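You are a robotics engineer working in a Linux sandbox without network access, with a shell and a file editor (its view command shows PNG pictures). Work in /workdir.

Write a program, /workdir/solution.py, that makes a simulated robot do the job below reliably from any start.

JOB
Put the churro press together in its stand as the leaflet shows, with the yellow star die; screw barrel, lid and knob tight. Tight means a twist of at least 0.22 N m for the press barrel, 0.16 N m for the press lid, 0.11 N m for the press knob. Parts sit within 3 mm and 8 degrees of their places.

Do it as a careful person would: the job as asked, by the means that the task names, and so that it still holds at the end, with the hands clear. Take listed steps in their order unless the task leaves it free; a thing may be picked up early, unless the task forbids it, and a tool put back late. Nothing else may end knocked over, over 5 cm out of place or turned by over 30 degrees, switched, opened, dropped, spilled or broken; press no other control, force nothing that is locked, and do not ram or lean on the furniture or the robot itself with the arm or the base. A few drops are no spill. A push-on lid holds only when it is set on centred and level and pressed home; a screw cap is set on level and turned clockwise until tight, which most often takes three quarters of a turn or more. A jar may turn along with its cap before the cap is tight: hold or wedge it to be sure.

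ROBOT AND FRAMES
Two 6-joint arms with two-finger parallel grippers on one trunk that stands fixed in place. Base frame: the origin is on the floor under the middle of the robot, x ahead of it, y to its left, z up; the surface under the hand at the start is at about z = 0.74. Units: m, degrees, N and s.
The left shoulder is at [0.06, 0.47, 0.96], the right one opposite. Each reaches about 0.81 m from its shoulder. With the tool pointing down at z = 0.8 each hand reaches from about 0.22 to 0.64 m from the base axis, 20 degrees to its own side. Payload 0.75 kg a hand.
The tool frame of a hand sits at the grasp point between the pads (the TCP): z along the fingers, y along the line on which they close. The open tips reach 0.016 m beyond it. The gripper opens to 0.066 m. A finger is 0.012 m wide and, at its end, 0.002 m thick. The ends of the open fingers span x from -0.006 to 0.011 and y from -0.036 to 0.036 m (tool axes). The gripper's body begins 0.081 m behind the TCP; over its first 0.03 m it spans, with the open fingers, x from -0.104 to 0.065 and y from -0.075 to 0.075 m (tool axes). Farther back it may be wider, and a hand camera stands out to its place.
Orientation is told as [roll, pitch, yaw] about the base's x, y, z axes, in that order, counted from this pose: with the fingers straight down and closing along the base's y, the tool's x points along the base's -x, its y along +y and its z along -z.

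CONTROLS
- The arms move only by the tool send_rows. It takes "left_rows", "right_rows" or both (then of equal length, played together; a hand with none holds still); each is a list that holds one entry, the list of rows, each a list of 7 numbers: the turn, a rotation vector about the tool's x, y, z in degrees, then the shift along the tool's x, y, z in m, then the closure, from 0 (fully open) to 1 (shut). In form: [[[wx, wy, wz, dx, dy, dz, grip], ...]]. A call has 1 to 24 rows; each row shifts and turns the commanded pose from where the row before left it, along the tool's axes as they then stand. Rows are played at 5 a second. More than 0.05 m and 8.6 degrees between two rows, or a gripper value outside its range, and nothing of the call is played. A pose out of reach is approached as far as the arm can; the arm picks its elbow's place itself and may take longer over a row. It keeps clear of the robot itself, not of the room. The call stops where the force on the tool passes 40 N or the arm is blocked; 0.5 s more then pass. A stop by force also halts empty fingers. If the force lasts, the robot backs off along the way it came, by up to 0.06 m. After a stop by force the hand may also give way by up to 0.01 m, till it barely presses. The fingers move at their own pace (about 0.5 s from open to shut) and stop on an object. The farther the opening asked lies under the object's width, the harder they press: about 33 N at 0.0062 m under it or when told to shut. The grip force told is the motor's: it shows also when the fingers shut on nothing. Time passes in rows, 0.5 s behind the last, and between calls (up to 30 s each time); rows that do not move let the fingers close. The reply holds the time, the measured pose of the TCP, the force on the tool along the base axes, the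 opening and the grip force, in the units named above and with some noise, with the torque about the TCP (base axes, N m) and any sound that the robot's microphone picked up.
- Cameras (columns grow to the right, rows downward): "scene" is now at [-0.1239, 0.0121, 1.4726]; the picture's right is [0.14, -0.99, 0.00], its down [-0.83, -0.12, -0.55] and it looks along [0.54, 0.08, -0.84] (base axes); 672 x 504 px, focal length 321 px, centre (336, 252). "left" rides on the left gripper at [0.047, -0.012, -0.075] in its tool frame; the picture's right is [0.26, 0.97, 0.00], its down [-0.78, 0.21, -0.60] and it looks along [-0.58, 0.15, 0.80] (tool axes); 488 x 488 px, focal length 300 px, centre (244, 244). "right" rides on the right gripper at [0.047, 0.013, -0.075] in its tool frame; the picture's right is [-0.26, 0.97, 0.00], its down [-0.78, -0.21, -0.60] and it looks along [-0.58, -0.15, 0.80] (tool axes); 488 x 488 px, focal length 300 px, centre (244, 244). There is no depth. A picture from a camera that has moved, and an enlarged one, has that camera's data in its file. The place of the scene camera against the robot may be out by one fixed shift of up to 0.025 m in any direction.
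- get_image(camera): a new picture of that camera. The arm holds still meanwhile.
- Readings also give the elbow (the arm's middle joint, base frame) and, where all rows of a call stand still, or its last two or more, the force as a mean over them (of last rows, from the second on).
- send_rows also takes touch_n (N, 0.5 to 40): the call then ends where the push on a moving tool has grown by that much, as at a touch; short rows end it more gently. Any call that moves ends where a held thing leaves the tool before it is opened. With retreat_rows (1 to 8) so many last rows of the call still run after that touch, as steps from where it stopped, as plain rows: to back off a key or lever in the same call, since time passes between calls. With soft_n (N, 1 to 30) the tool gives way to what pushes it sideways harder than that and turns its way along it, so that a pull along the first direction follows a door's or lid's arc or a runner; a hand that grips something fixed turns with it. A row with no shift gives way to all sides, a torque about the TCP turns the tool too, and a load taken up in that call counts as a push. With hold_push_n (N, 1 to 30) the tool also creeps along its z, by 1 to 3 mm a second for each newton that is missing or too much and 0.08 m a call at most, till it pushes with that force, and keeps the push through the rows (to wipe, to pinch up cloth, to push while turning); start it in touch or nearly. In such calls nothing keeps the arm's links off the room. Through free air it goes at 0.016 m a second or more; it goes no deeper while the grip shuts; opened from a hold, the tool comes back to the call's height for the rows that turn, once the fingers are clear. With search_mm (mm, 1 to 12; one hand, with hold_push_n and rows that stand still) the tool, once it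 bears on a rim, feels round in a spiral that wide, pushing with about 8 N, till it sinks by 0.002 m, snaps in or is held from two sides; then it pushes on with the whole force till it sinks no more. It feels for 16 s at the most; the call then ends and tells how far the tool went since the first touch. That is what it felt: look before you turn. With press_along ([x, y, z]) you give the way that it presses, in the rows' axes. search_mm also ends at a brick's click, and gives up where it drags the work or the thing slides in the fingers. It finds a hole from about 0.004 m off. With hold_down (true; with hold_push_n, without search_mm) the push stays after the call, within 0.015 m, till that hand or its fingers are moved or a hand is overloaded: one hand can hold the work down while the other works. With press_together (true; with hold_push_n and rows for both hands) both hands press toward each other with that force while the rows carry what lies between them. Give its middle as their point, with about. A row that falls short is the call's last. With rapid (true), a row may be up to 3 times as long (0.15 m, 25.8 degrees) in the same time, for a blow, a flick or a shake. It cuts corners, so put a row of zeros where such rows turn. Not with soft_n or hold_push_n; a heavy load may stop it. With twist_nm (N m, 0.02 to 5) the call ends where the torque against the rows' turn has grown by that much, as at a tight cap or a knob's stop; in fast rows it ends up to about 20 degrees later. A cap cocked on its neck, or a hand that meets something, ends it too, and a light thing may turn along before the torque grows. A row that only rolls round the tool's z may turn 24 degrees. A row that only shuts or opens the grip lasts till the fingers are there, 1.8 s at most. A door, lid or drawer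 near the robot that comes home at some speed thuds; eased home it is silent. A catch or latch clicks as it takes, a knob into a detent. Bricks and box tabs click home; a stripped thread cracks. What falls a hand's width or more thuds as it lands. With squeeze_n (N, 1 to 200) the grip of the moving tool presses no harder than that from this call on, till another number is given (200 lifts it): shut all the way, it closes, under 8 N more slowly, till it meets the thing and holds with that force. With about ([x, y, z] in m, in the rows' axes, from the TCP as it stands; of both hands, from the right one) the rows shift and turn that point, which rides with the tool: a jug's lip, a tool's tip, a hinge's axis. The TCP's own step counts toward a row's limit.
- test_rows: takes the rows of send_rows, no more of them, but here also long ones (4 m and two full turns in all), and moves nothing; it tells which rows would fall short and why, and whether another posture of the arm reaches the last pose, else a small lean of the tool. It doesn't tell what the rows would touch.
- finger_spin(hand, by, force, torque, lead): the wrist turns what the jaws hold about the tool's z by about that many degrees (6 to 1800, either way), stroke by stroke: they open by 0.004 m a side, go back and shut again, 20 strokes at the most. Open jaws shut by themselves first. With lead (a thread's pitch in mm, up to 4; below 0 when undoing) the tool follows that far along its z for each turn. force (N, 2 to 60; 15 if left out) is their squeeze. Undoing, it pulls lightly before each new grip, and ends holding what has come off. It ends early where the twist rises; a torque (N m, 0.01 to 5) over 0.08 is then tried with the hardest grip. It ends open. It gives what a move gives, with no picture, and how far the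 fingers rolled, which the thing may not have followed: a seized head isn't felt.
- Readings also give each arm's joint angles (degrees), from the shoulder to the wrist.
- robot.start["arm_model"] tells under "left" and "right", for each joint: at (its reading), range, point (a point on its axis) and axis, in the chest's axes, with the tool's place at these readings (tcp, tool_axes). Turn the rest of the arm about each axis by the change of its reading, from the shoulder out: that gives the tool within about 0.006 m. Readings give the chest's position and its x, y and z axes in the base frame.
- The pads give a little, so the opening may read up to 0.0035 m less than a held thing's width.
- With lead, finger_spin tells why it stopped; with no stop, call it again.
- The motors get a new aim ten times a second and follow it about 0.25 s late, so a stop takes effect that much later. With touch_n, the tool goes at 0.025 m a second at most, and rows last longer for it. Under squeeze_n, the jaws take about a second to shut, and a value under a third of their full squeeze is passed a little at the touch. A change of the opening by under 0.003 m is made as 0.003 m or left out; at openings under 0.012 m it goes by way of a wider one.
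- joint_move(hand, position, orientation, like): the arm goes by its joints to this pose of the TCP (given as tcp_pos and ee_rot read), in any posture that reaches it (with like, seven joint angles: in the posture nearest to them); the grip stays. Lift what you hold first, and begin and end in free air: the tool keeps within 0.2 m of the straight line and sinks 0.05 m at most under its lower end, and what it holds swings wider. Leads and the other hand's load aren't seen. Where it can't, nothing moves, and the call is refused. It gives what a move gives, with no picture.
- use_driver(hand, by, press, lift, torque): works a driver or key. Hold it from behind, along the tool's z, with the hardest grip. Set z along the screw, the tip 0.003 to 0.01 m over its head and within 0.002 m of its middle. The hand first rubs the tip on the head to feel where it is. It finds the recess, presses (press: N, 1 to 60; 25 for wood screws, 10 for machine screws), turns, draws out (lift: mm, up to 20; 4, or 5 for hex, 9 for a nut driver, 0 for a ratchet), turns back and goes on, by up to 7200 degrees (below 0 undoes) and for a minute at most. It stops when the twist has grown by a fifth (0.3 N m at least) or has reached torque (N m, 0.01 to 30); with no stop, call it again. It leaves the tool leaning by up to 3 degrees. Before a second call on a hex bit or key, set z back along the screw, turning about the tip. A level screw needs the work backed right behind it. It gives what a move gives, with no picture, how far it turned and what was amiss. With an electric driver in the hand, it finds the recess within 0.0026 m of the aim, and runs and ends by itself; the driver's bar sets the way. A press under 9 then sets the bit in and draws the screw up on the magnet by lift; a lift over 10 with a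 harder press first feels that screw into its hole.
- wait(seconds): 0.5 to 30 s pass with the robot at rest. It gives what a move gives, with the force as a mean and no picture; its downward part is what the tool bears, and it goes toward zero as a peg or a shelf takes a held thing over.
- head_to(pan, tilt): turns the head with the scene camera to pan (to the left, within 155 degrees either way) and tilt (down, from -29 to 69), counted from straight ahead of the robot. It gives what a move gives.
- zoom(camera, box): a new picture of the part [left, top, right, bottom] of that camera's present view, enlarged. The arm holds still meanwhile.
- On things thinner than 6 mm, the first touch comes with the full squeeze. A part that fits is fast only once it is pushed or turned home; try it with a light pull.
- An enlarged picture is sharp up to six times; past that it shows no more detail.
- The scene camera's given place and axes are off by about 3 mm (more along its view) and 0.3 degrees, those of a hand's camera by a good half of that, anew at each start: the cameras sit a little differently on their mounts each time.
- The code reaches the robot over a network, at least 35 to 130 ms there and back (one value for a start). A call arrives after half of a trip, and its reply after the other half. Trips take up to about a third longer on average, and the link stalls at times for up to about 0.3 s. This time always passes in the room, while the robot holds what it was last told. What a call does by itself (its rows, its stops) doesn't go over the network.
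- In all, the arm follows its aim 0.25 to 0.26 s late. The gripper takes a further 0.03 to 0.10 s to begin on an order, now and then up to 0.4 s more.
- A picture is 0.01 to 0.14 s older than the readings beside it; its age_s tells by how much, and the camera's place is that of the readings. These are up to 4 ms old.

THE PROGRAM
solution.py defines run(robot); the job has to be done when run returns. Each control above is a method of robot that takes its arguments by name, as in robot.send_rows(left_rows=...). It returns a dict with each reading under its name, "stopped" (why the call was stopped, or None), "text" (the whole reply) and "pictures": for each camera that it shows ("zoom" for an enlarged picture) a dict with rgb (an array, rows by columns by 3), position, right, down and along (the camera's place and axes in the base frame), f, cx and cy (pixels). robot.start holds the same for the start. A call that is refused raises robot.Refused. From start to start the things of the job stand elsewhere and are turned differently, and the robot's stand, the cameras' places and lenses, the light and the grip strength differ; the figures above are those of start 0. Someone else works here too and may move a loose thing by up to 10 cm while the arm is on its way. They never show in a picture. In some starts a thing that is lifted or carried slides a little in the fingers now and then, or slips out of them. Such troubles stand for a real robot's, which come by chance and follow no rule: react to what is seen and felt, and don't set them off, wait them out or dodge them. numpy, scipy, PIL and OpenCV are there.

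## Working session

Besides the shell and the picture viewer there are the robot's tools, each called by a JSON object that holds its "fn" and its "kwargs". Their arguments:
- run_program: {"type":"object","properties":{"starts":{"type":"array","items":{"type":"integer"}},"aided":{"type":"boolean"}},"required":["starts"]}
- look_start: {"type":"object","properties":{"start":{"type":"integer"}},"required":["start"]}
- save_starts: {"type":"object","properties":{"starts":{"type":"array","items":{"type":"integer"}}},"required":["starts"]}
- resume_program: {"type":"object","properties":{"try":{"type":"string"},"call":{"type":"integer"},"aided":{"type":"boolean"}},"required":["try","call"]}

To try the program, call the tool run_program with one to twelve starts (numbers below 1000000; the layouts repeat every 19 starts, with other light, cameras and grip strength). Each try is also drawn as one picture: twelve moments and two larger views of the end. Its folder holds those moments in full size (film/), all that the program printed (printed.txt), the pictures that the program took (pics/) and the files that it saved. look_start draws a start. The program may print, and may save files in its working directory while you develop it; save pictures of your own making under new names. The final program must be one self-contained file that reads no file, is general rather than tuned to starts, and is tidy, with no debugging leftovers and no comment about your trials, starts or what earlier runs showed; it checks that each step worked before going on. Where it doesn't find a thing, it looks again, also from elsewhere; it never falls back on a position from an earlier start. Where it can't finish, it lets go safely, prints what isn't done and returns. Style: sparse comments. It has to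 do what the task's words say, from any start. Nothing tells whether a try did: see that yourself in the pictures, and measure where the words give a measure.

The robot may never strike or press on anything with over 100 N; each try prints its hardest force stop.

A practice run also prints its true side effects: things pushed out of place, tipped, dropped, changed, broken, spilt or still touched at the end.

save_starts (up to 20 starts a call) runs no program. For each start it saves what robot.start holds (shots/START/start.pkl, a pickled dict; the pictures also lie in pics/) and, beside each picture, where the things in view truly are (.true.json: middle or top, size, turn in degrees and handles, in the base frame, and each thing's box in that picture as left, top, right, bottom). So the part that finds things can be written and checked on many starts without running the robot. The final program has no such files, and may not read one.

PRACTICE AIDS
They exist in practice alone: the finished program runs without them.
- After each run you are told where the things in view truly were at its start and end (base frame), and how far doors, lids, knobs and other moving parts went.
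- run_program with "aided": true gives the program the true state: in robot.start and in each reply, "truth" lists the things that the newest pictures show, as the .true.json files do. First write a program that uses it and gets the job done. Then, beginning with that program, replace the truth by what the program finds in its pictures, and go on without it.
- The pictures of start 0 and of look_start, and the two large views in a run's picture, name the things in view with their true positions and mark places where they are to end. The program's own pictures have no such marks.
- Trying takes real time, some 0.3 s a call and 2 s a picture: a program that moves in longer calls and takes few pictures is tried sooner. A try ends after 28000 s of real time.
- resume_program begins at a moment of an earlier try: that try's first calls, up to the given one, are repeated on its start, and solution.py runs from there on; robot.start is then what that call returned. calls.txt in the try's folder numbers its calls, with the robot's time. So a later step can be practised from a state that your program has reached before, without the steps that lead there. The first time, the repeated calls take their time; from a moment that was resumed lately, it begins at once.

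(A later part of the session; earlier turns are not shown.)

```bash
cd /workdir && cat src/j_job.py
```

```text
# ----------------------------------------------------------------- the job

class Job:
    def __init__(self, robot):
        self.robot, self.world = robot, World()
        self.world.read(robot.start)
        self.arms = [Arm(robot, self.world, hand) for hand in SIDE]
        self.eyes = Eyes(robot, self.world)
        self.turned = dict.fromkeys(SEATS, 0.0)

    # ---- finding and fetching

    def park(self, but=None):
        for arm in self.arms:
            if arm is not but:
                arm.park()

    def locate(self, *names):
        """Makes sure of where these things are, and the stand and the tall parts."""
        self.park()
        self.eyes.survey()
        for name in ('stand', *TALL, *names):
            if name not in self.world.holder:
                self.eyes.hunt(self.arms, name)
                self.park()

    def prepare(self):
        self.locate()
        for arm in self.arms:
            self.eyes.calibrate(arm)
            arm.park()
            note('CAL', np.degrees(self.world.zeros(arm.hand)))

    def hover(self, arm, name, G, back):
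        """Waits over a part and looks at it; tells whether it still is where it was."""
        world, before = self.world, self.world.pose(name)
        self.park(but=arm)
        arm.open()
        arm.travel(world.joints(arm.hand, backed(before @ G, back)))
        if not (self.eyes.check(name, arm.hand, 0.015) or world.holder[name] and self.eyes.check(name, 'scene')):
            self.eyes.lose(name)
            raise Trouble(f'the {name} is not where it was')
        moved = offset(before, world.pose(name))
        return norm(moved[:3]) < 0.012 and norm(moved[3:]) < 12 * DEG

    def seize(self, arm, name, grip, goal):
        arm.open(grip.width + GAPE)
        way, overlap = goal[:3, 2], np.clip(SHAPES[name].height - apply(grip.T, UP * FINGERTIP)[2], 0, 0.012)
        arm.line_up(backed(goal, overlap + 0.007), PAD, way, 1.2 * MM)
        if (arm.lower(backed(goal, 0.003), PAD, way, 3.5 * MM) or arm.lower(goal, PAD, way, push=3 * MM)) > 0.004:
            raise Trouble(f'something is in the way of the {arm.hand} hand')
        arm.close(grip.force)
        note('CLOSED', name, '%.1f' % (arm.opening / MM), arm.reply[arm.hand + '_grip_force'], show(arm.miss(goal, PAD)))
        if not (arm.gripping and -0.35 * grip.width - 0.002 < arm.opening - grip.width < 0.003):
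            raise Trouble(f'the fingers missed the {name}')

    def take_hold(self, arm, name, grip, goal):
        T = self.world.pose(name)
        self.seize(arm, name, grip, goal)
        centring = arm.miss(goal, PAD)[:3] @ arm.tool[:3, 1] * arm.tool[:3, 1]
        give = ([2.5, 1.5, 0.7], [2, 2, 1]) if name == 'seal' else ([0.8, 0.6, 0.6], 0.8)
        self.world.put(name, shifted(T, -centring), *give, arm.hand)

    def seen_in_hand(self, arm, name):
        cameras = ('scene', arm.hand) if name in TALL else (arm.hand, 'scene')
        return arm.gripping and any(self.eyes.check(name, camera, reach)
                                    for camera in cameras for reach in (0.006, SHAPES[name].size))

    def still_held(self, arm, name):
        if not self.seen_in_hand(arm, name):
            raise Trouble(f'the {name} has slipped')
        note('  in hand', name, '%.1f' % (arm.opening / MM), where(pose(DOWN) @ self.world.local(name)), truth(name))

    def pick(self, arm, name, grip):
        world = self.world
        for _ in range(3):
            cost, G = take(arm, name, grip, world.pose(name))
            if not np.isfinite(cost):
                raise Trouble(f'the {name} is out of reach')
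            if self.hover(arm, name, G, grip.back):
                break
        note('PICK', name, where(world.pose(name)), truth(name))
        self.take_hold(arm, name, grip, world.pose(name) @ G)
        arm.glide(shifted(arm.tool, UP * 0.04))
        self.still_held(arm, name)

    def let_go(self, arm, back, ribbed=False):
        arm.relax()
        arm.open(arm.opening + GAPE)
        if ribbed:
            # Frees a fingertip that has caught behind a rib and would lift the press.
            arm.roll(-math.copysign(12 * DEG, arm.q[5]), 4 * DEG)
        arm.glide(backed(arm.tool, back))

    def set_down(self, arm, name, wish=None):
        """Sets a held part down, if it can on the spot wished for."""
        world, back = self.world, GRIPS[name][0].back + 0.02 * (name == 'barrel')
        spots = [] if wish is None else [wish]
        for tilt in {0, SIDEWAYS.get(name, 0)}:
            spots += free_spots(world, self.eyes.ground, name, tilt * DEG)
        for attempt in range(6):
            inside = world.local(name)
            ways = [take(arm, name, Grip(inv(inside), 0, arm.opening, 0, back), spot) for spot in spots]
            costs = [cost + (spot is not wish) * (8 + 5 * lean(spot)) for (cost, _), spot in zip(ways, spots)]
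            if not np.isfinite(costs).any():
                break
            best = np.argmin(costs)
            spot = spots[best] @ ways[best][1] @ inside
            arm.travel(world.joints(arm.hand, shifted(spot, UP * 0.035) @ inv(inside)))
            self.eyes.check(name, arm.hand if name in TALL else 'scene')
            unsure = 0 if self.seen_in_hand(arm, name) else 0.01
            if norm(offset(inside, world.local(name))[3:]) > (3 + 2 * attempt) * DEG:
                continue
            goal, foot = spot @ inv(world.local(name)), world.local(name)[:3, 3]
            arm.line_up(shifted(goal, UP * (0.011 + unsure)), foot, within=2 * MM)
            left = arm.lower(shifted(goal, -UP * (0.005 + unsure)), foot, push=2 * MM)
            note('LANDED %.1f' % (left / MM - 5))
            if left < 0.01 + 0.002 * attempt + 2 * unsure:
                world.put(name, pose(spot[:3, :3], [*world.pose(name)[:2, 3], spot[2, 3]]), [2, 2, 0.5], [0.5, 0.5, 3])
                self.let_go(arm, back)
                note('SET DOWN', name, where(world.pose(name)), truth(name))
                return
            arm.glide(shifted(arm.tool, UP * 0.025))
            spots.pop(best)
        raise Trouble(f'there is no room to set the {name} down')

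    def fetch(self, name):
        """Gets a part into the hand that can fit it."""
        for _ in range(5):
            try:
                arm, grip, spot = plan(self.arms, self.eyes.ground, name)
            except Trouble:
                self.eyes.lose(name)
                raise
            arm.failures[id(grip)] += 1
            self.pick(arm, name, grip)
            for each in self.arms:
                each.failures.clear()
            if spot is None:
                return arm, grip
            self.set_down(arm, name, spot)
            self.locate(name)
        raise Trouble(f'the {name} does not come within reach')

    def bring_stand(self):
        """Slides the stand by its collar to where the hands can work."""
        world = self.world
        for _ in range(4):
            self.locate()
            note('STAND', where(world.pose('stand')), truth('stand'))
            move = work_spot(world, self.eyes.ground)
            if not move.any():
                return
            arm, grip, G, leg = towing(self.arms, move)
            if self.hover(arm, 'stand', G, grip.back):
                arm.failures[id(grip)] += 1
                goal = world.pose('stand') @ G
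                self.seize(arm, 'stand', grip, goal)
                try:
                    arm.tow(shifted(goal, leg), PAD)
                finally:
                    world.lay('stand', arm.tool @ inv(G))
                self.let_go(arm, grip.back)

    # ---- fitting

    def above(self, name, R, height, aside=0):
        """The tool's pose that has a held part at this height over the table, on the axis of what guides it there."""
        seat = SEATS[name]
        guide, level = ('barrel', seat.release) if name == 'lid' and height < 0.205 else (seat.onto, seat.entry)
        T = self.world.pose(guide)
        mouth = apply(T, UP * (TABLE + level - T[2, 3]))[:2] + aside
        return pose(R, [*mouth, TABLE + height]) @ inv(self.world.local(name))

    def loosen_piston(self):
        """Allows for the piston's rocking: freely in the open barrel, and a little in the hole of the lid."""
        world = self.world
        if world.holder.get('lid') == 'stand':
            world.put('piston', shifted(world.pose('stand'), UP * SEATS['piston'].rest), 0.6, [0.3, 0.3, 3], 'stand')
        else:
            world.put('piston', world.pose('piston'), 0.6, [0.6, 0.6, 3], 'stand')

    def insert(self, arm, name, grip):
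        """Lowers a held part onto its seat, or onto the start of its thread."""
        world, eyes, seat = self.world, self.eyes, SEATS[name]
        world.offered.add(name)
        for attempt in range(7):
            cost, turn = fit_in(arm, name, world.local(name), grip.width)
            if not np.isfinite(cost):
                raise Trouble(f'the {name} sits badly in the hand')
            T = world.pose('stand') @ turn @ inv(world.local(name))
            arm.travel(world.joints(arm.hand, lookout(arm.hand, name, T)))
            if seat.onto == 'piston':
                self.loosen_piston()
            for guide in dict.fromkeys(('stand', seat.onto)):
                if not eyes.sees(guide, 'scene', arm.hand):
                    raise Trouble(f'the {guide} is not where it was')
            eyes.check(name, arm.hand if name in TALL else 'scene')
            self.still_held(arm, name)

            R = levelled(world.pose('stand') @ turn)[:3, :3]
            aside = 0.2 * MM * attempt * (attempt > 1) * rz(2.4 * attempt)[:2, 0]
            left = self.sink(arm, name, R, aside)
            note('SUNK', name, 'left %.1f' % (left / MM), where(inv(world.pose('stand')) @ world.pose(name)))
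            if left < seat.short and self.caught(arm, name, R, aside):
                return
            arm.glide(self.above(name, R, seat.over + 0.015), 0.03)
        raise Trouble(f'the {name} does not go into its place')

    def sink(self, arm, name, R, aside):
        """Gives how far above its mark the part has come to rest."""
        seat, foot = SEATS[name], self.world.local(name)[:3, 3]
        end = seat.release - 0.003 * (seat.release - seat.rest < 0.01)
        arm.glide(self.above(name, R, seat.over + 0.02, aside))
        arm.line_up(self.above(name, R, seat.over + 0.011, aside), foot)
        for height, step, push in ((seat.entry + 0.007, 4, 4), (seat.entry - 0.005, 1.5, 4),
                                   (seat.release + 0.009, 6, 14 if name == 'piston' else 4), (end, 1.5, 4)):
            if arm.lower(self.above(name, R, max(height, end), aside), foot, step=step * MM, push=push * MM):
                break
        return self.world.pose(name)[2, 3] - TABLE - seat.release

    def caught(self, arm, name, R, aside):
        """Tells whether a part that has gone down to its mark has also got onto the pin."""
        if name == 'bar':
            self.still_held(arm, name)
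            T = inv(self.world.pose('stand')) @ self.world.pose(name)
            note('ON PIN', where(T))
            return norm(T[:2, 3]) < 0.005 and lean(T) < 9 * DEG and T[2, 3] < SEATS[name].rest + 0.006
        return name != 'knob' or self.knob_holds(arm, R, aside)

    def knob_holds(self, arm, R, aside):
        """Lifts the knob a little: if its thread has caught, the bar comes along."""
        world, bar = self.world, self.world.pose('bar')
        arm.roll(40 * DEG)
        seated = self.above('knob', rz(-40 * DEG) @ R, SEATS['knob'].release, aside)
        arm.glide(shifted(seated, UP * 0.012), 0.03)
        caught = self.eyes.sees('bar', 'scene', arm.hand, reach=0.015) and world.pose('bar')[2, 3] > bar[2, 3] + 0.003
        note('CAUGHT', caught, where(world.local('bar')), truth('bar'))
        world.put('bar', pose(world.pose('bar')[:3, :3], bar[:3, 3]), 1, [0.8, 0.8, 3], 'stand')
        if caught:
            self.turned['knob'] = 40 * DEG
            arm.glide(shifted(seated, UP * 0.003), 0.02)
            arm.lower(shifted(seated, -UP * 0.003), world.local('knob')[:3, 3])
        return caught

    def leave(self, arm, name, back):
        """Lets go of a part that should now stand on the press's axis."""
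        world = self.world
        T = levelled(inv(world.pose('stand')) @ world.pose(name))
        T[:3, 3] = [*T[:2, 3] * (0.6 if name in ('bar', 'knob') else 0), self.due_height(name)]
        world.put(name, world.pose('stand') @ T, [0.5, 0.5, 1.5] if T[2, 3] < 0.2 else 1.2, [0.8, 0.8, 3], 'stand')
        self.let_go(arm, back, name in THREADS)

    def sits(self, name, within):
        T = self.world.local(name)
        return self.world.holder[name] == 'stand' and abs(T[2, 3] - SEATS[name].rest) < within and lean(T) < 7 * DEG

    def inspect(self, arm, name):
        """Makes sure that a part is in its place."""
        if not self.eyes.sees(name, arm.hand, 'scene'):
            arm.park()
            if not self.eyes.check(name, 'scene', 0.015):
                self.world.forget(name)
                raise Trouble(f'the {name} is not in the press')
        note('SITS', name, where(self.world.local(name)), truth(name))
        if not self.sits(name, 2.5 * MM):
            raise Trouble(f'the {name} does not sit right')

    # ---- screwing

    def thread_left(self, name):
        """The angle that a thread should still have to go."""
        return (SEATS[name].release - SEATS[name].rest) / THREADS[name].pitch * 2 * np.pi - self.turned[name]

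    def due_height(self, name):
        lift = max(self.thread_left(name), 0) * THREADS[name].pitch / (2 * np.pi) if name in THREADS else 0
        return SEATS[name].rest + lift

    def regrip(self, arm, name):
        """Grips a part of the press from straight above, with the wrist wound back. Gives the part's height."""
        world, grip = self.world, next(grip for grip in GRIPS[name] if not grip.tilt)
        G = turns(name) @ grip.T
        q = world.joints(arm.hand, backed(levelled(world.pose(name)) @ G, 0.02))
        best = abs(q[:, 5] - LOWEST[5] - 11 * DEG).argmin()
        if abs(q[best] - arm.q)[:5].max() < 0.2:
            arm.roll(q[best, 5] - arm.q[5], 20 * DEG)
            if not (self.eyes.check(name, arm.hand) or self.eyes.check(name, 'scene')):
                raise Trouble(f'the {name} is not where it was')
        else:
            self.hover(arm, name, G[best], SEATS[name].over - SEATS[name].rest + 0.02)
        note('REGRIP', name, where(world.local(name)), truth(name))
        height = world.local(name)[2, 3]
        self.take_hold(arm, name, grip, levelled(world.pose(name)) @ G[best])
        return height

    def start_thread_anew(self, arm, name):
        R, release = levelled(self.world.pose(name))[:3, :3], SEATS[name].release
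        arm.line_up(self.above(name, R, release + 0.009), self.world.local(name)[:3, 3], within=MM)
        arm.lower(self.above(name, R, release - 0.003), self.world.local(name)[:3, 3])
        note('ANEW', name, where(inv(self.world.pose('stand')) @ self.world.pose(name)))
        self.turned[name] = 0.0

    def stroke(self, arm, name, idle):
        """Screws as far as the wrist goes; tells whether the thread is tight. Notes its free twist in idle."""
        (pitch, twist, push), loads = THREADS[name], [0.0] * 6
        if push:
            arm.press(push)
        while arm.q[5] < HIGHEST[5] - 6 * DEG:
            left = self.thread_left(name)
            enough = twist * np.clip(1 + 0.03 * left, 0.8, 1)
            if np.mean(loads[-5 if push else -3:]) > enough:
                return True
            if push and left < 0.5 and 0.06 < np.mean(loads[-2:]) < enough + 0.01 and norm(arm.force) < 28:
                arm.press(3)
            step = np.clip(left - 50 * DEG, 5 * DEG, 80 * DEG)
            if loads[-1] > 0.13:
                step = (4 if push else 0.5 if loads[-1] > enough else 1.5) * DEG
            step = min(step, HIGHEST[5] - 4 * DEG - arm.q[5])
            arm.roll(step, 8 * DEG, pitch * step / (2 * np.pi), twist_nm=0.6)
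            self.turned[name] += step
            if left > 0.5:
                idle.append(-arm.twist)
            loads.append(-arm.twist - np.median(idle))
            note('  screw', name, '%.0f twist %.2f lag %.2f' % (self.turned[name] / DEG, arm.twist, (arm.aim - arm.q)[5] / DEG), where(inv(self.world.pose('stand')) @ self.world.pose(name)), arm.force)
        return False

    def tighten(self, arm, name):
        world, seat, idle = self.world, SEATS[name], [0.06]
        if world.held(arm.hand) and (lean(pose(DOWN) @ world.local(name)) > 3 * DEG
                                     or norm(world.local(name)[:2, 3]) > 2 * MM):
            self.leave(arm, name, 0.02)
        for _ in range(7 + int(self.thread_left(name) / 4)):
            if not world.held(arm.hand):
                height = self.regrip(arm, name)
                lag = height - self.due_height(name)
                if lag > 2 * MM and height < seat.release - MM:
                    self.turned[name] = (seat.release - height + 0.5 * MM) / THREADS[name].pitch * 2 * np.pi
                elif abs(lag) > 3 * MM or name != 'knob' and self.thread_left(name) < -2 * np.pi:
                    self.start_thread_anew(arm, name)
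            tight = self.stroke(arm, name, idle) and self.thread_left(name) < 2 * np.pi
            self.leave(arm, name, 0.04 if tight else 0.02)
            if tight:
                note('TIGHT', name, 'idle %.2f' % np.median(idle))
                return
        raise Trouble(f'the {name} does not get tight')

    # ---- the steps

    def nearest_arm(self):
        return self.arms[stretch(self.world.pose('stand')[:3, 3]).argmin()]

    def mount(self, name):
        world = self.world
        if 'stand' not in world.holder.values():
            self.bring_stand()
        self.locate(name)
        arm = self.nearest_arm()
        if world.holder[name]:
            self.eyes.check(name, 'scene')
        if not self.sits(name, 0.012 if name in THREADS else 0.003):
            if name in world.offered - {'ring'} and not self.eyes.check('ring', 'scene'):
                raise Trouble('the press has come out of its stand')
            self.turned[name] = 0.0
            arm, grip = self.fetch(name)
            self.insert(arm, name, grip)
            if name not in THREADS:
                self.leave(arm, name, grip.back)
        if name in THREADS:
            self.tighten(arm, name)
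        arm.open()
        self.inspect(arm, name)

    def square_bar(self):
        """Turns the piston by its knob, the way that tightens, until the bar lies along the stand."""
        self.locate('bar')
        arm = self.nearest_arm()
        for _ in range(6):
            if not self.eyes.sees('bar', 'scene', arm.hand, reach=0.04):
                raise Trouble('the bar is not in view')
            askew = wrap(heading(self.world.local('bar')[:3, 0]), np.pi)
            note('BAR askew %.1f' % (askew / DEG), truth('bar'), truth('piston'), truth('knob'))
            if abs(askew) < 4 * DEG:
                return
            self.regrip(arm, 'knob')
            arm.roll(askew % np.pi * (0.9 if askew % np.pi > 0.5 else 1), 4 * DEG, twist_nm=0.4)
            self.leave(arm, 'knob', 0.03)
            arm.open()
        raise Trouble('the bar does not turn with the knob')

    def unload(self, arm, name):
        world, seat = self.world, SEATS[name]
        *aside, height = (inv(world.pose('stand')) @ world.pose(name))[:3, 3]
        in_press = name in world.offered and norm(aside) < 0.015 and height < seat.over + 0.012
        if in_press and (height < seat.release + 0.002 or self.turned[name]):
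            self.leave(arm, name, 0.03)
        elif arm.gripping:
            if in_press:
                arm.glide(shifted(arm.tool, UP * (seat.over + 0.015 - height)), 0.03)
            self.set_down(arm, name)
        else:
            world.forget(name)
            self.let_go(arm, 0.03)

    def recover(self):
        """Empties the hands safely and takes them out of the way."""
        for arm in self.arms:
            if name := self.world.held(arm.hand):
                self.unload(arm, name)
            elif arm.grip:
                self.let_go(arm, 0.03)
            arm.open()
        self.park()

    def persist(self, step, *arguments):
        """Does a step; after a mishap tidies up, looks again and tries anew."""
        for attempt in range(8):
            try:
                if attempt:
                    self.recover()
                return step(*arguments)
            except (Trouble, self.robot.Refused) as trouble:
                note_trouble(trouble)
                if attempt == 7:
                    raise Trouble(trouble) from None
                print(f'Trying again: {trouble}.')


def run(robot):
    job = Job(robot)
    steps = [('look round', job.prepare), *((f'fit the {name}', job.mount, name) for name in SEATS),
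             ('square the bar', job.square_bar)]
    try:
        while steps:
            job.persist(*steps[0][1:])
            steps.pop(0)
        print('The press is assembled.')
    except Trouble as trouble:
        print(f'Stopped: {trouble}. Not done: {", ".join(step[0] for step in steps)}.')
    try:
        job.persist(job.recover)
    except Trouble as trouble:
        print(f'The hands are not clear: {trouble}.')
```

```bash
cd /workdir && cat src/e_world.py src/f_arm.py
```

```text
# ------------------------------------------------------------- world model

def covariance(mm, degrees, R=np.eye(3)):
    """Of a pose with axes R, from its doubt along and about its parent's axes."""
    sd = np.r_[np.ones(3) * mm * MM, np.ones(3) * degrees * DEG]
    A = np.kron(np.eye(2), R)
    return A.T @ np.diag(sd ** 2) @ A


TRUNK = [(Shape().solid(rectangle(626, 1220), 0, 102), pose(p=[-0.13, 0, TABLE]))] + [
    (Shape().solid(88, 90, 165).solid(62, 90, 260), pose(p=[*T[:2, 3], TABLE])) for T in SHOULDER.values()]


class Sight:
    """A part's pose as one camera saw it, linearised about the present estimate."""

    def __init__(self, eye, thing, fit):
        self.eye, self.thing, self.T, self.at = eye, thing, fit.T, None
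        ray = np.r_[max(0.002, 0.8 * fit.blur) * inv(fit.T)[:3, 3], 0, 0, 0]
        floor = (covariance(0.15, 0.15) + np.outer(ray, ray)) / max(fit.share, 0.2)
        self.info = np.linalg.inv(np.linalg.inv(fit.info + 1e-2 * np.eye(6)) + floor)

    def error(self, world):
        if self.at is None or abs(world.x[self.index] - self.at).max() > 0.002:
            T, self.J, self.index = world.predict(self.eye, self.thing)
            self.miss, self.at = offset(self.T, T), world.x[self.index]
        return self.miss + self.J @ (world.x[self.index] - self.at)


class World:
    """Where the parts are, and how arms and cameras differ from their readings, fitted to all sightings."""

    def __init__(self):
        self.x, self.cov, self.prior = np.zeros(0), np.zeros((0, 0)), np.zeros((0, 0))
        self.slot, self.guess, self.sights = {}, [], []
        self.holder, self.keep_out, self.offered = {}, [], set()
        self.q, self.opening = {}, {}
        for hand in SIDE:
            self.unknown((hand, 'joints'), None, np.diag(np.radians([1.2, 0.8, 0.8, 3, 2, 3]) ** 2))
            self.unknown((hand, 'base'), SHOULDER[hand], covariance([3, 3, 2], [0.35, 0.35, 0.01]))
            self.unknown(hand, MOUNT[hand], covariance(1.8, 0.2))

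    def read(self, reply):
        for hand in SIDE:
            R = Rotation.from_euler('xyz', reply[hand + '_ee_rot'], degrees=True).as_matrix() @ DOWN
            self.q[hand] = joints(inv(SHOULDER[hand]) @ pose(R, reply[hand + '_tcp_pos']))
            self.opening[hand] = reply[hand + '_gripper_width']

    def unknown(self, key, T, cov):
        self.slot[key] = len(self.guess)
        self.guess.append(T)
        self.x = np.r_[self.x, np.zeros(6)]
        self.cov, self.prior = block_diag(self.cov, cov), block_diag(self.prior, np.linalg.inv(cov))

    def put(self, name, T, mm, degrees, holder=None):
        """From now on the part is about at T and goes along with its holder, a hand or the stand."""
        self.holder[name] = holder
        T = inv(self.frame(holder)) @ T
        self.unknown(name, T, covariance(mm, degrees, T[:3, :3]))

    def lay(self, name, T):
        """The thing rests by itself, about at T."""
        if name in HEAVY:
            self.put(name, pose(levelled(T)[:3, :3], [*T[:2, 3], TABLE]), [30, 30, 0.1], [0.05, 0.05, 10])
        elif name in self.offered and norm((inv(self.pose('stand')) @ T)[:2, 3]) < 0.005:
            self.put(name, T, [10, 10, 6], 4, 'stand')
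        elif lean(T) < 4 * DEG:
            self.put(name, levelled(T), [30, 30, 6], [1, 1, 10])
        else:
            self.put(name, T, [30, 30, 6], 8)

    def forget(self, name):
        self.put(name, self.pose(name), 50, 30)
        del self.holder[name]

    def value(self, slot):
        return nudged(self.guess[slot], self.x[6 * slot:6 * slot + 6])

    def local(self, key):
        return self.value(self.slot[key])

    def zeros(self, hand):
        return self.x.reshape(-1, 6)[self.slot[hand, 'joints']]

    def links(self, hand, q=None):
        return self.local((hand, 'base')) @ frames((self.q[hand] if q is None else q) + self.zeros(hand))

    def tool(self, hand, q=None):
        return self.links(hand, q)[..., -1, :, :]

    def joints(self, hand, T):
        return joints(inv(self.local((hand, 'base'))) @ T) - self.zeros(hand)

    def frame(self, holder):
        return self.tool(holder) if holder in SIDE else self.local(holder) if holder else pose()

    def carrier(self, key):
        holder = key if key in SIDE else self.holder.get(key)
        return self.slot[key], holder, self.q[holder] if holder in SIDE else self.slot.get(holder)

    def pose(self, key):
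        """Of a part or a camera, in the room."""
        return self.frame(self.carrier(key)[1]) @ self.local(key)

    def loose(self):
        return [name for name, holder in self.holder.items() if holder is None]

    def held(self, hand):
        return next((name for name, holder in self.holder.items() if holder == hand), None)

    def chain(self, slot, holder, state):
        T, motions = self.value(slot), {}
        if holder in SIDE:
            F = self.links(holder, state)
            T = F[-1] @ T
            motions = {self.slot[holder, 'base']: adjoint(self.local((holder, 'base'))),
                       self.slot[holder, 'joints']: jacobian(F, np.zeros(3))}
        elif holder:
            T, motions = self.value(state) @ T, {state: adjoint(self.value(state))}
        return T, {**motions, slot: adjoint(T)}

    def predict(self, eye, thing):
        """A thing's pose in a camera's frame, and its derivative by the unknowns at index."""
        (C, ours), (T, its) = self.chain(*eye), self.chain(*thing)
        slots = sorted({*ours, *its})
        J = adjoint(inv(T)) @ np.hstack([its.get(k, 0) - ours.get(k, 0) for k in slots])
        return inv(C) @ T, J, (6 * np.array(slots)[:, None] + np.arange(6)).ravel()

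    def expect(self, camera, name, q=None):
        eye = self.carrier(camera) if q is None else (self.slot[camera], camera, q)
        T, J, index = self.predict(eye, self.carrier(name))
        return T, J @ self.cov[np.ix_(index, index)] @ J.T

    def sight(self, camera, name, fit):
        rough = fit._replace(info=fit.info / 500)
        return Sight(self.carrier(camera), self.carrier(name), rough if name in ROUGH else fit)

    def surprise(self, camera, name, fit):
        sight = self.sight(camera, name, fit)
        miss = sight.error(self)
        return miss @ np.linalg.solve(self.expect(camera, name)[1] + np.linalg.inv(sight.info), miss)

    def learn(self, camera, name, fit):
        self.sights.append(self.sight(camera, name, fit))
        for round_ in range(3):
            H, g = self.prior.copy(), self.prior @ self.x
            for sight in self.sights:
                miss = sight.error(self)
                new = round_ == 0 and sight is self.sights[-1]
                A = sight.J.T @ sight.info / (1 if new else 1 + miss @ sight.info @ miss / 15)
                H[np.ix_(sight.index, sight.index)] += A @ sight.J
                g[sight.index] += A @ miss
            self.x = self.x - np.linalg.solve(H, g)
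        self.cov = np.linalg.inv(H)

    def bodies(self, skip=()):
        return TRUNK + [(SHAPES[name], self.pose(name)) for name, holder in self.holder.items()
                        if name not in skip and (holder != 'stand' or holder in self.holder)]

    def laden(self, name):
        """A thing's shape, with the parts that it carries as solids that hide its edges."""
        shape, heights = copy(SHAPES[name]), {part: self.local(part)[2, 3] for part in self.holder}
        shape.solids = shape.solids + [(section, z0 + z, z1 + z, hole) for part, z in heights.items()
                                       if self.holder[part] == name for section, z0, z1, hole in SHAPES[part].solids]
        return shape

    def room(self, centres, radii, skip=()):
        """The least distance, up to 5 cm, from each set of balls to the things in the room."""
        P = centres.reshape(-1, 3)
        r = np.broadcast_to(radii, centres.shape[:-1]).ravel()
        least = np.minimum(P[:, 2] - r - TABLE, 0.05)
        for shape, T in self.bodies(skip) + self.keep_out:
            middle, size = apply(T, shape.middle), shape.size + 0.05
            near = np.flatnonzero(abs(P[:, 1] - middle[1]) < size + r)
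            near = near[norm(P[near] - middle) < size + r[near]]
            least[near] = np.minimum(least[near], shape.distance(apply(inv(T), P[near])) - r[near])
        return least.reshape(centres.shape[:-1]).min(-1)

    def screen(self, camera, skip):
        """A function that tells which points, in the camera's frame, something else hides."""
        C = self.pose(camera)
        bodies = [(shape, inv(T) @ C) for shape, T in self.bodies(skip)]
        middles = np.array([apply(inv(M), shape.middle) for shape, M in bodies])
        sizes = np.array([shape.size for shape, _ in bodies])
        hands = [(inv(self.tool(hand)) @ C, self.opening[hand]) for hand in SIDE]
        arms = [arm_balls(self.links(hand), hand_balls(0)) for hand in SIDE if hand != camera]

        def hidden(Q):
            Q = Q - 0.003 * unit(Q)
            near = balls_hide(Q, np.zeros(3), middles, sizes).any(0)
            masks = [shape.hides(apply(M, Q), M[:3, 3], 0.2 * MM) for (shape, M), ok in zip(bodies, near) if ok]
            masks += [fingers_hide(apply(M, Q), M[:3, 3], opening) for M, opening in hands]
            masks += [balls_hide(apply(C, Q), C[:3, 3], centres[r > 0], r[r > 0]).any(1) for centres, r in arms]
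            return np.any(masks, 0)
        return hidden


# -------------------------------------------------------------------- arms

RUN_UP = 0.017
STIFFNESS = np.array([100, 265, 227, 78, 37, 10])


def friction(q):
    """How far each joint's aim may move either way before the joint follows."""
    return DEG * np.array([0.15, 0.45 + 1.1 * norm(frames(q)[4, :2, 3]), 0.35, 0.12, 0.15, 0.15])


def lead(q, slack):
    """How far the aims lie ahead of the joints, by sag and by where each stands in its friction band."""
    return slack * friction(q) - DEG * np.array([0, 2.6 * norm(frames(q)[4, :2, 3]) - 0.2, 0.35, 0, 0, 0])


def polyline(corners):
    steps = [np.linspace(a, b, 2 + int(abs(b - a)[:5].max() / (1.5 * DEG) + abs(b - a)[5] / (8 * DEG)))[1:]
             for a, b in zip(corners, corners[1:])]
    return np.vstack([corners[0], *steps])


class Arm:
    def __init__(self, robot, world, hand):
        self.robot, self.world, self.hand = robot, world, hand
        self.reply, self.aim, self.grip = robot.start, self.q, 0.0
        self.bias, self.lost = np.zeros(6), True
        self.home = joints(pose(DOWN, [0.24, 0.02 * SIDE[hand], 0.12]))
        self.random, self.failures = np.random.default_rng(0), Counter()

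    @property
    def q(self):
        return self.world.q[self.hand]

    @property
    def tool(self):
        return self.world.tool(self.hand)

    @property
    def opening(self):
        return self.world.opening[self.hand]

    @property
    def gripping(self):
        return self.grip == 1 and self.opening > 0.55 * MM

    @property
    def force(self):
        return self.reply[self.hand + '_wrist_force']

    @property
    def twist(self):
        return float(np.dot(self.reply[self.hand + '_moment'], self.tool[:3, 2]))

    def call(self, control, **arguments):
        self.reply = getattr(self.robot, control)(**arguments)
        self.world.read(self.reply)
        return self.reply

    def play(self, aims, **options):
        """Sends aims for the joints as rows."""
        T, rows = frames(np.vstack([self.aim, aims]))[:, -1], []
        for A, B in zip(T, T[1:]):
            d = offset(A, B).round(9)
            pieces = math.ceil(max(norm(d[:3]) / 0.045, norm(d[3:]) / (8.4 * DEG if d[:5].any() else 22 * DEG), 1))
            for k in range(pieces):
                d = offset(blend(A, B, k / pieces), blend(A, B, (k + 1) / pieces)).round(9)
                rows.append(np.r_[np.degrees(d[3:]), d[:3], self.grip].tolist())
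        self.aim = aims[-1]
        for first in range(0, len(rows), 24):
            reply = self.call('send_rows', **{self.hand + '_rows': [rows[first:first + 24]]}, **options)
            if reply['stopped'] or 'out of reach' in reply['text']:
                note('STOP', self.hand, reply['stopped'], extra_text(reply))
                self.aim, self.lost = self.q, True
                self.regain_aim()
                raise Trouble(f'the {self.hand} arm was stopped')

    def regain_aim(self):
        """After a stop the robot's own aim is unknown; a move to a given pose sets it again."""
        aim = self.q + lead(self.q, 0)
        T = SHOULDER[self.hand] @ frames(aim)[-1]
        angles = Rotation.from_matrix(T[:3, :3] @ DOWN).as_euler('xyz', degrees=True)
        try:
            self.call('joint_move', hand=self.hand, position=T[:3, 3].tolist(), orientation=angles.tolist(),
                      like=self.reply[self.hand + '_joint angles'])
        except self.robot.Refused as refusal:
            note('regain refused', refusal)
            return
        note('regained', np.degrees(self.q - aim))
        self.aim, self.bias, self.lost = aim, np.zeros(6), False

    def rest(self, rows=1, **options):
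        self.play([self.aim] * rows, **options)

    def slack(self):
        """Where each joint's aim stands in its friction band, from -1 to 1."""
        return np.clip((self.aim - self.q - self.bias - lead(self.q, 0)) / friction(self.q), -1, 1)

    def relax(self):
        """Takes back whatever push the arm has built up."""
        self.play(np.linspace(self.aim, self.q + self.bias + lead(self.q, self.slack() / 4), 4)[1:])

    def open(self, opening=OPENING):
        self.grip = float(np.clip(1 - opening / OPENING, 0, 1))
        self.rest(2)

    def close(self, force):
        self.grip = 1.0
        self.rest(4, squeeze_n=force)

    def follow(self, path, pace=1.0, **options):
        T = frames(path)[:, -1]
        turn = np.arccos(np.clip(((T[1:, :3, :3] * T[:-1, :3, :3]).sum((1, 2)) - 1) / 2, -1, 1))
        cost = np.max([norm(np.diff(T[:, :3, 3], axis=0)) / 0.034, turn / (7 * DEG),
                       abs(np.diff(path, axis=0)).max(1) / (8 * DEG)], 0)
        clock = np.r_[0, np.cumsum(cost + 1e-9)] / pace
        ticks = np.arange(1, math.ceil(clock[-1]) + 3)
        speed = np.minimum(np.minimum(ticks, ticks[::-1]), 3)
        path = np.stack([np.interp(np.cumsum(speed) / speed.sum() * clock[-1], clock, j) for j in path.T], 1)
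        aims, slack = [], self.slack()
        for before, q in zip(np.vstack([self.q, path]), path):
            slack = np.clip(slack + np.clip(8 * (q - before) / friction(q), -0.9, 0.9), -1, 1)
            self.bias = self.bias * np.exp(-abs(q - before)[:5].max() / 0.5)
            aims.append(q + lead(q, slack) + self.bias)
        self.play(aims + aims[-1:], **options)

    def clearance(self, q, skip=(), opening=None, load=None):
        """How near the arm, with what it holds or with load = (part, pose in hand), comes to anything."""
        world, other = self.world, OTHER[self.hand]
        balls, held = hand_balls(self.opening if opening is None else opening), world.held(self.hand)
        if load or held:
            held, inside = load or (held, world.local(held))
            skin = apply(inside, SHAPES[held].skin())
            balls = np.vstack([balls, np.c_[skin, np.zeros(len(skin))]]) if held not in skip else balls
        centres, radii = arm_balls(world.links(self.hand, q), balls)
        theirs, sizes = arm_balls(world.links(other), hand_balls(world.opening[other]))
        few = (sizes > 0) | (np.arange(len(sizes)) % 7 == 0)
        apart = (cdist(centres.reshape(-1, 3), theirs[few]) - sizes[few]).min(1).reshape(centres.shape[:-1]) - radii
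        return np.minimum(world.room(centres, radii, (*skip, held)), apart.min(-1))

    def route(self, goal, margin):
        """A path for the joints that keeps clear of everything, by the margin if it can."""
        world, ends = self.world, np.array([self.q, goal])
        room, spots = self.clearance(ends), world.tool(self.hand, ends)[:, None, :3, 3]

        def exits(q, slant):
            T, way = world.tool(self.hand, q), UP + slant * np.r_[self.random.normal(size=2), 0]
            lifted = [world.joints(self.hand, shifted(T, way * z)) for z in (0.04, 0.09, 0.15, 0.22)]
            return [q, *np.clip(lifted, LOWEST, HIGHEST), np.r_[q[0], self.home[1:5], q[5]]]

        def length(corners):
            return norm(np.diff(corners, axis=0) * [1, 1, 0.8, 0.4, 0.4, 0.2]).sum() + 0.3 * len(corners)

        for share, slant in (1, 0), (0.6, 0), *3 * [(0.6, 0.4)], (0.3, 0), *6 * [(0.3, 0.5)]:
            ways = [[self.q, a, b, goal] for a in exits(self.q, slant) for b in exits(goal, slant)]
            for way in ways * (1 if slant else 4):
                middle = (way[1] + way[2]) / 2 + self.random.normal(0, [0.3, 0.3, 0.3, 0.4, 0.4, 0.8])
                ways.append([*way[:2], np.clip(middle, LOWEST, HIGHEST), *way[2:]])
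            for path in map(polyline, sorted(ways, key=length)):
                gone = norm(world.tool(self.hand, path)[:, :3, 3] - spots)
                needed = np.minimum((room[:, None] + 0.15 * share * gone).min(0) - 0.003, share * margin)
                if (self.clearance(path) > needed).all():
                    note_route(share, slant)
                    return path
        raise Trouble(f'the {self.hand} arm finds no clear way')

    def travel(self, goal, margin=0.02):
        if self.lost:
            self.regain_aim()
        self.follow(self.route(goal, margin), 0.8 if self.world.held(self.hand) else 1.0)
        note('  travel', self.hand, np.degrees(self.q).round(), 'miss', np.degrees(self.q - goal))

    def park(self):
        if abs(self.q - self.home).max() > 0.1:
            self.travel(self.home, 0.03)

    def line(self, goal):
        return self.world.joints(self.hand, np.array([blend(self.tool, goal, t) for t in np.linspace(0, 1, 20)]))

    def glide(self, goal, speed=0.05, **options):
        self.follow(self.line(goal), speed / 0.17, **options)

    def miss(self, goal, point):
        T = self.tool
        return np.r_[apply(goal, point) - apply(T, point), rotvec(goal[:3, :3] @ T[:3, :3].T)]

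    def shift(self, shifts, **options):
        """Shifts the aim without turning it, which the arm follows most steadily."""
        T = frames(self.aim)[-1]
        self.play(joints(np.array([shifted(T, d) for d in shifts])), **options)

    def line_up(self, goal, point, way=-UP, within=0.6 * MM):
        """Puts a point of the tool on a line through its goal. Runs at it anew each time, so that friction acts alike."""
        self.glide(shifted(goal, -way * np.clip(0.3 * self.miss(goal, point)[:3] @ way, 0, 0.008)))
        F = self.world.links(self.hand)
        rates = np.linalg.inv(jacobian(F, F[-1, :3, 3]))[:3, :3]
        slack = np.r_[np.where(rates @ way < 0, -1, 1), self.slack()[3:]]
        aim = self.aim + (slack - self.slack()) * friction(self.q)
        lacking = np.maximum(2 * friction(self.q)[:3] + 0.4 * DEG - abs(rates @ way) * RUN_UP, 0)
        back, aside = -RUN_UP * way, -np.linalg.solve(rates, slack[:3] * lacking)
        run = [0.6 * back, back + aside / 2, back + aside, back + aside, *np.outer([1, 0.7, 0.45, 0.25, 0.1, 0], back)]
        overrun = 0.5 * max(jacobian(F, F[-1, :3, 3])[:3] @ (aim - self.aim) @ way, 0)
        for attempt in range(8):
            miss = self.miss(goal, point)
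            note('    line up', show(miss))
            ahead, askew = miss[:3] @ way, 0 < attempt < 4 and norm(miss[3:]) > 0.7 * DEG
            off = miss[:3] - ahead * way
            if attempt and not askew and norm(off) < within * (1 + attempt / 10):
                break
            mend = off * (0.6 if attempt > 1 and norm(off) < 1.5 * MM else 1)
            mend += way * (min(ahead + 0.002, 0) if attempt else ahead - overrun)
            turn, A = rot(miss[3:] * askew), frames(self.aim if attempt else aim)[-1]
            A = pose(turn @ A[:3, :3], apply(A, point) + mend) @ pose(p=-point)
            self.play(joints(np.array([shifted(A, d) for d in run])))
        self.bias = self.aim - self.q - lead(self.q, slack)

    def lower(self, goal, point, way=-UP, step=1.5 * MM, push=4 * MM):
        """Goes on to goal in small steps, and gives 0, unless it comes to bear on something: then the way that is left."""
        pushed, miss, free = 0.0, self.miss(goal, point)[:3], 0.0
        while (left := miss @ way) > step / 4:
            load = -way @ self.force
            free = min(free, load) if pushed else load
            if pushed > push + step / 4 + (-0.5 * MM if load > free + 2.5 else 5 * MM):
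                return left
            meant = min(step, left)
            self.shift([way * meant + (miss - left * way) * (0.35 if pushed < 2 * MM else 0.2)])
            miss = self.miss(goal, point)[:3]
            pushed = max(0.0, pushed + meant - 1.3 * max(left - miss @ way, 0))
            note('    lower', show(self.miss(goal, point)), 'pushed %.1f' % (pushed / MM), self.reply[self.hand + '_wrist_force'])
        return 0

    def tow(self, goal, point):
        """Pulls something along the table until a point of the tool is at its goal."""
        way, lag = unit(self.miss(goal, point)[:3] * [1, 1, 0]), np.zeros(3)
        self.shift([UP * 0.008])
        while (left := self.miss(goal, point)[:3] * [1, 1, 0]) @ way > 0.003:
            if norm(lag) > 0.055:
                raise Trouble('the stand does not slide')
            step = unit(left) * min(0.015, norm(left))
            self.shift(np.outer([0.25, 0.5, 0.75, 1], step))
            lag += step - left + self.miss(goal, point)[:3] * [1, 1, 0]
            note('    tow', show(self.miss(goal, point)), lag / MM, self.reply[self.hand + '_wrist_force'], self.opening)
            if not self.gripping:
                raise Trouble('the fingers slid off the stand')

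    def press(self, force):
        """Leans down harder by so many newtons."""
        F = frames(self.q)
        give = jacobian(F, F[-1, :3, 3])[2] * -force / STIFFNESS
        self.play(self.aim + np.outer([0.25, 0.5, 0.75, 1], give))

    def roll(self, angle, step=12 * DEG, sink=0.0, **options):
        """Turns the wrist clockwise, seen from behind, while the aim sinks."""
        T, rows = frames(self.aim)[-1], math.ceil(abs(angle) / step)
        share = np.arange(1, rows + 1) / rows
        self.play([joints(shifted(T @ pose(rz(angle * t)), -UP * sink * t)) for t in share], **options)
```

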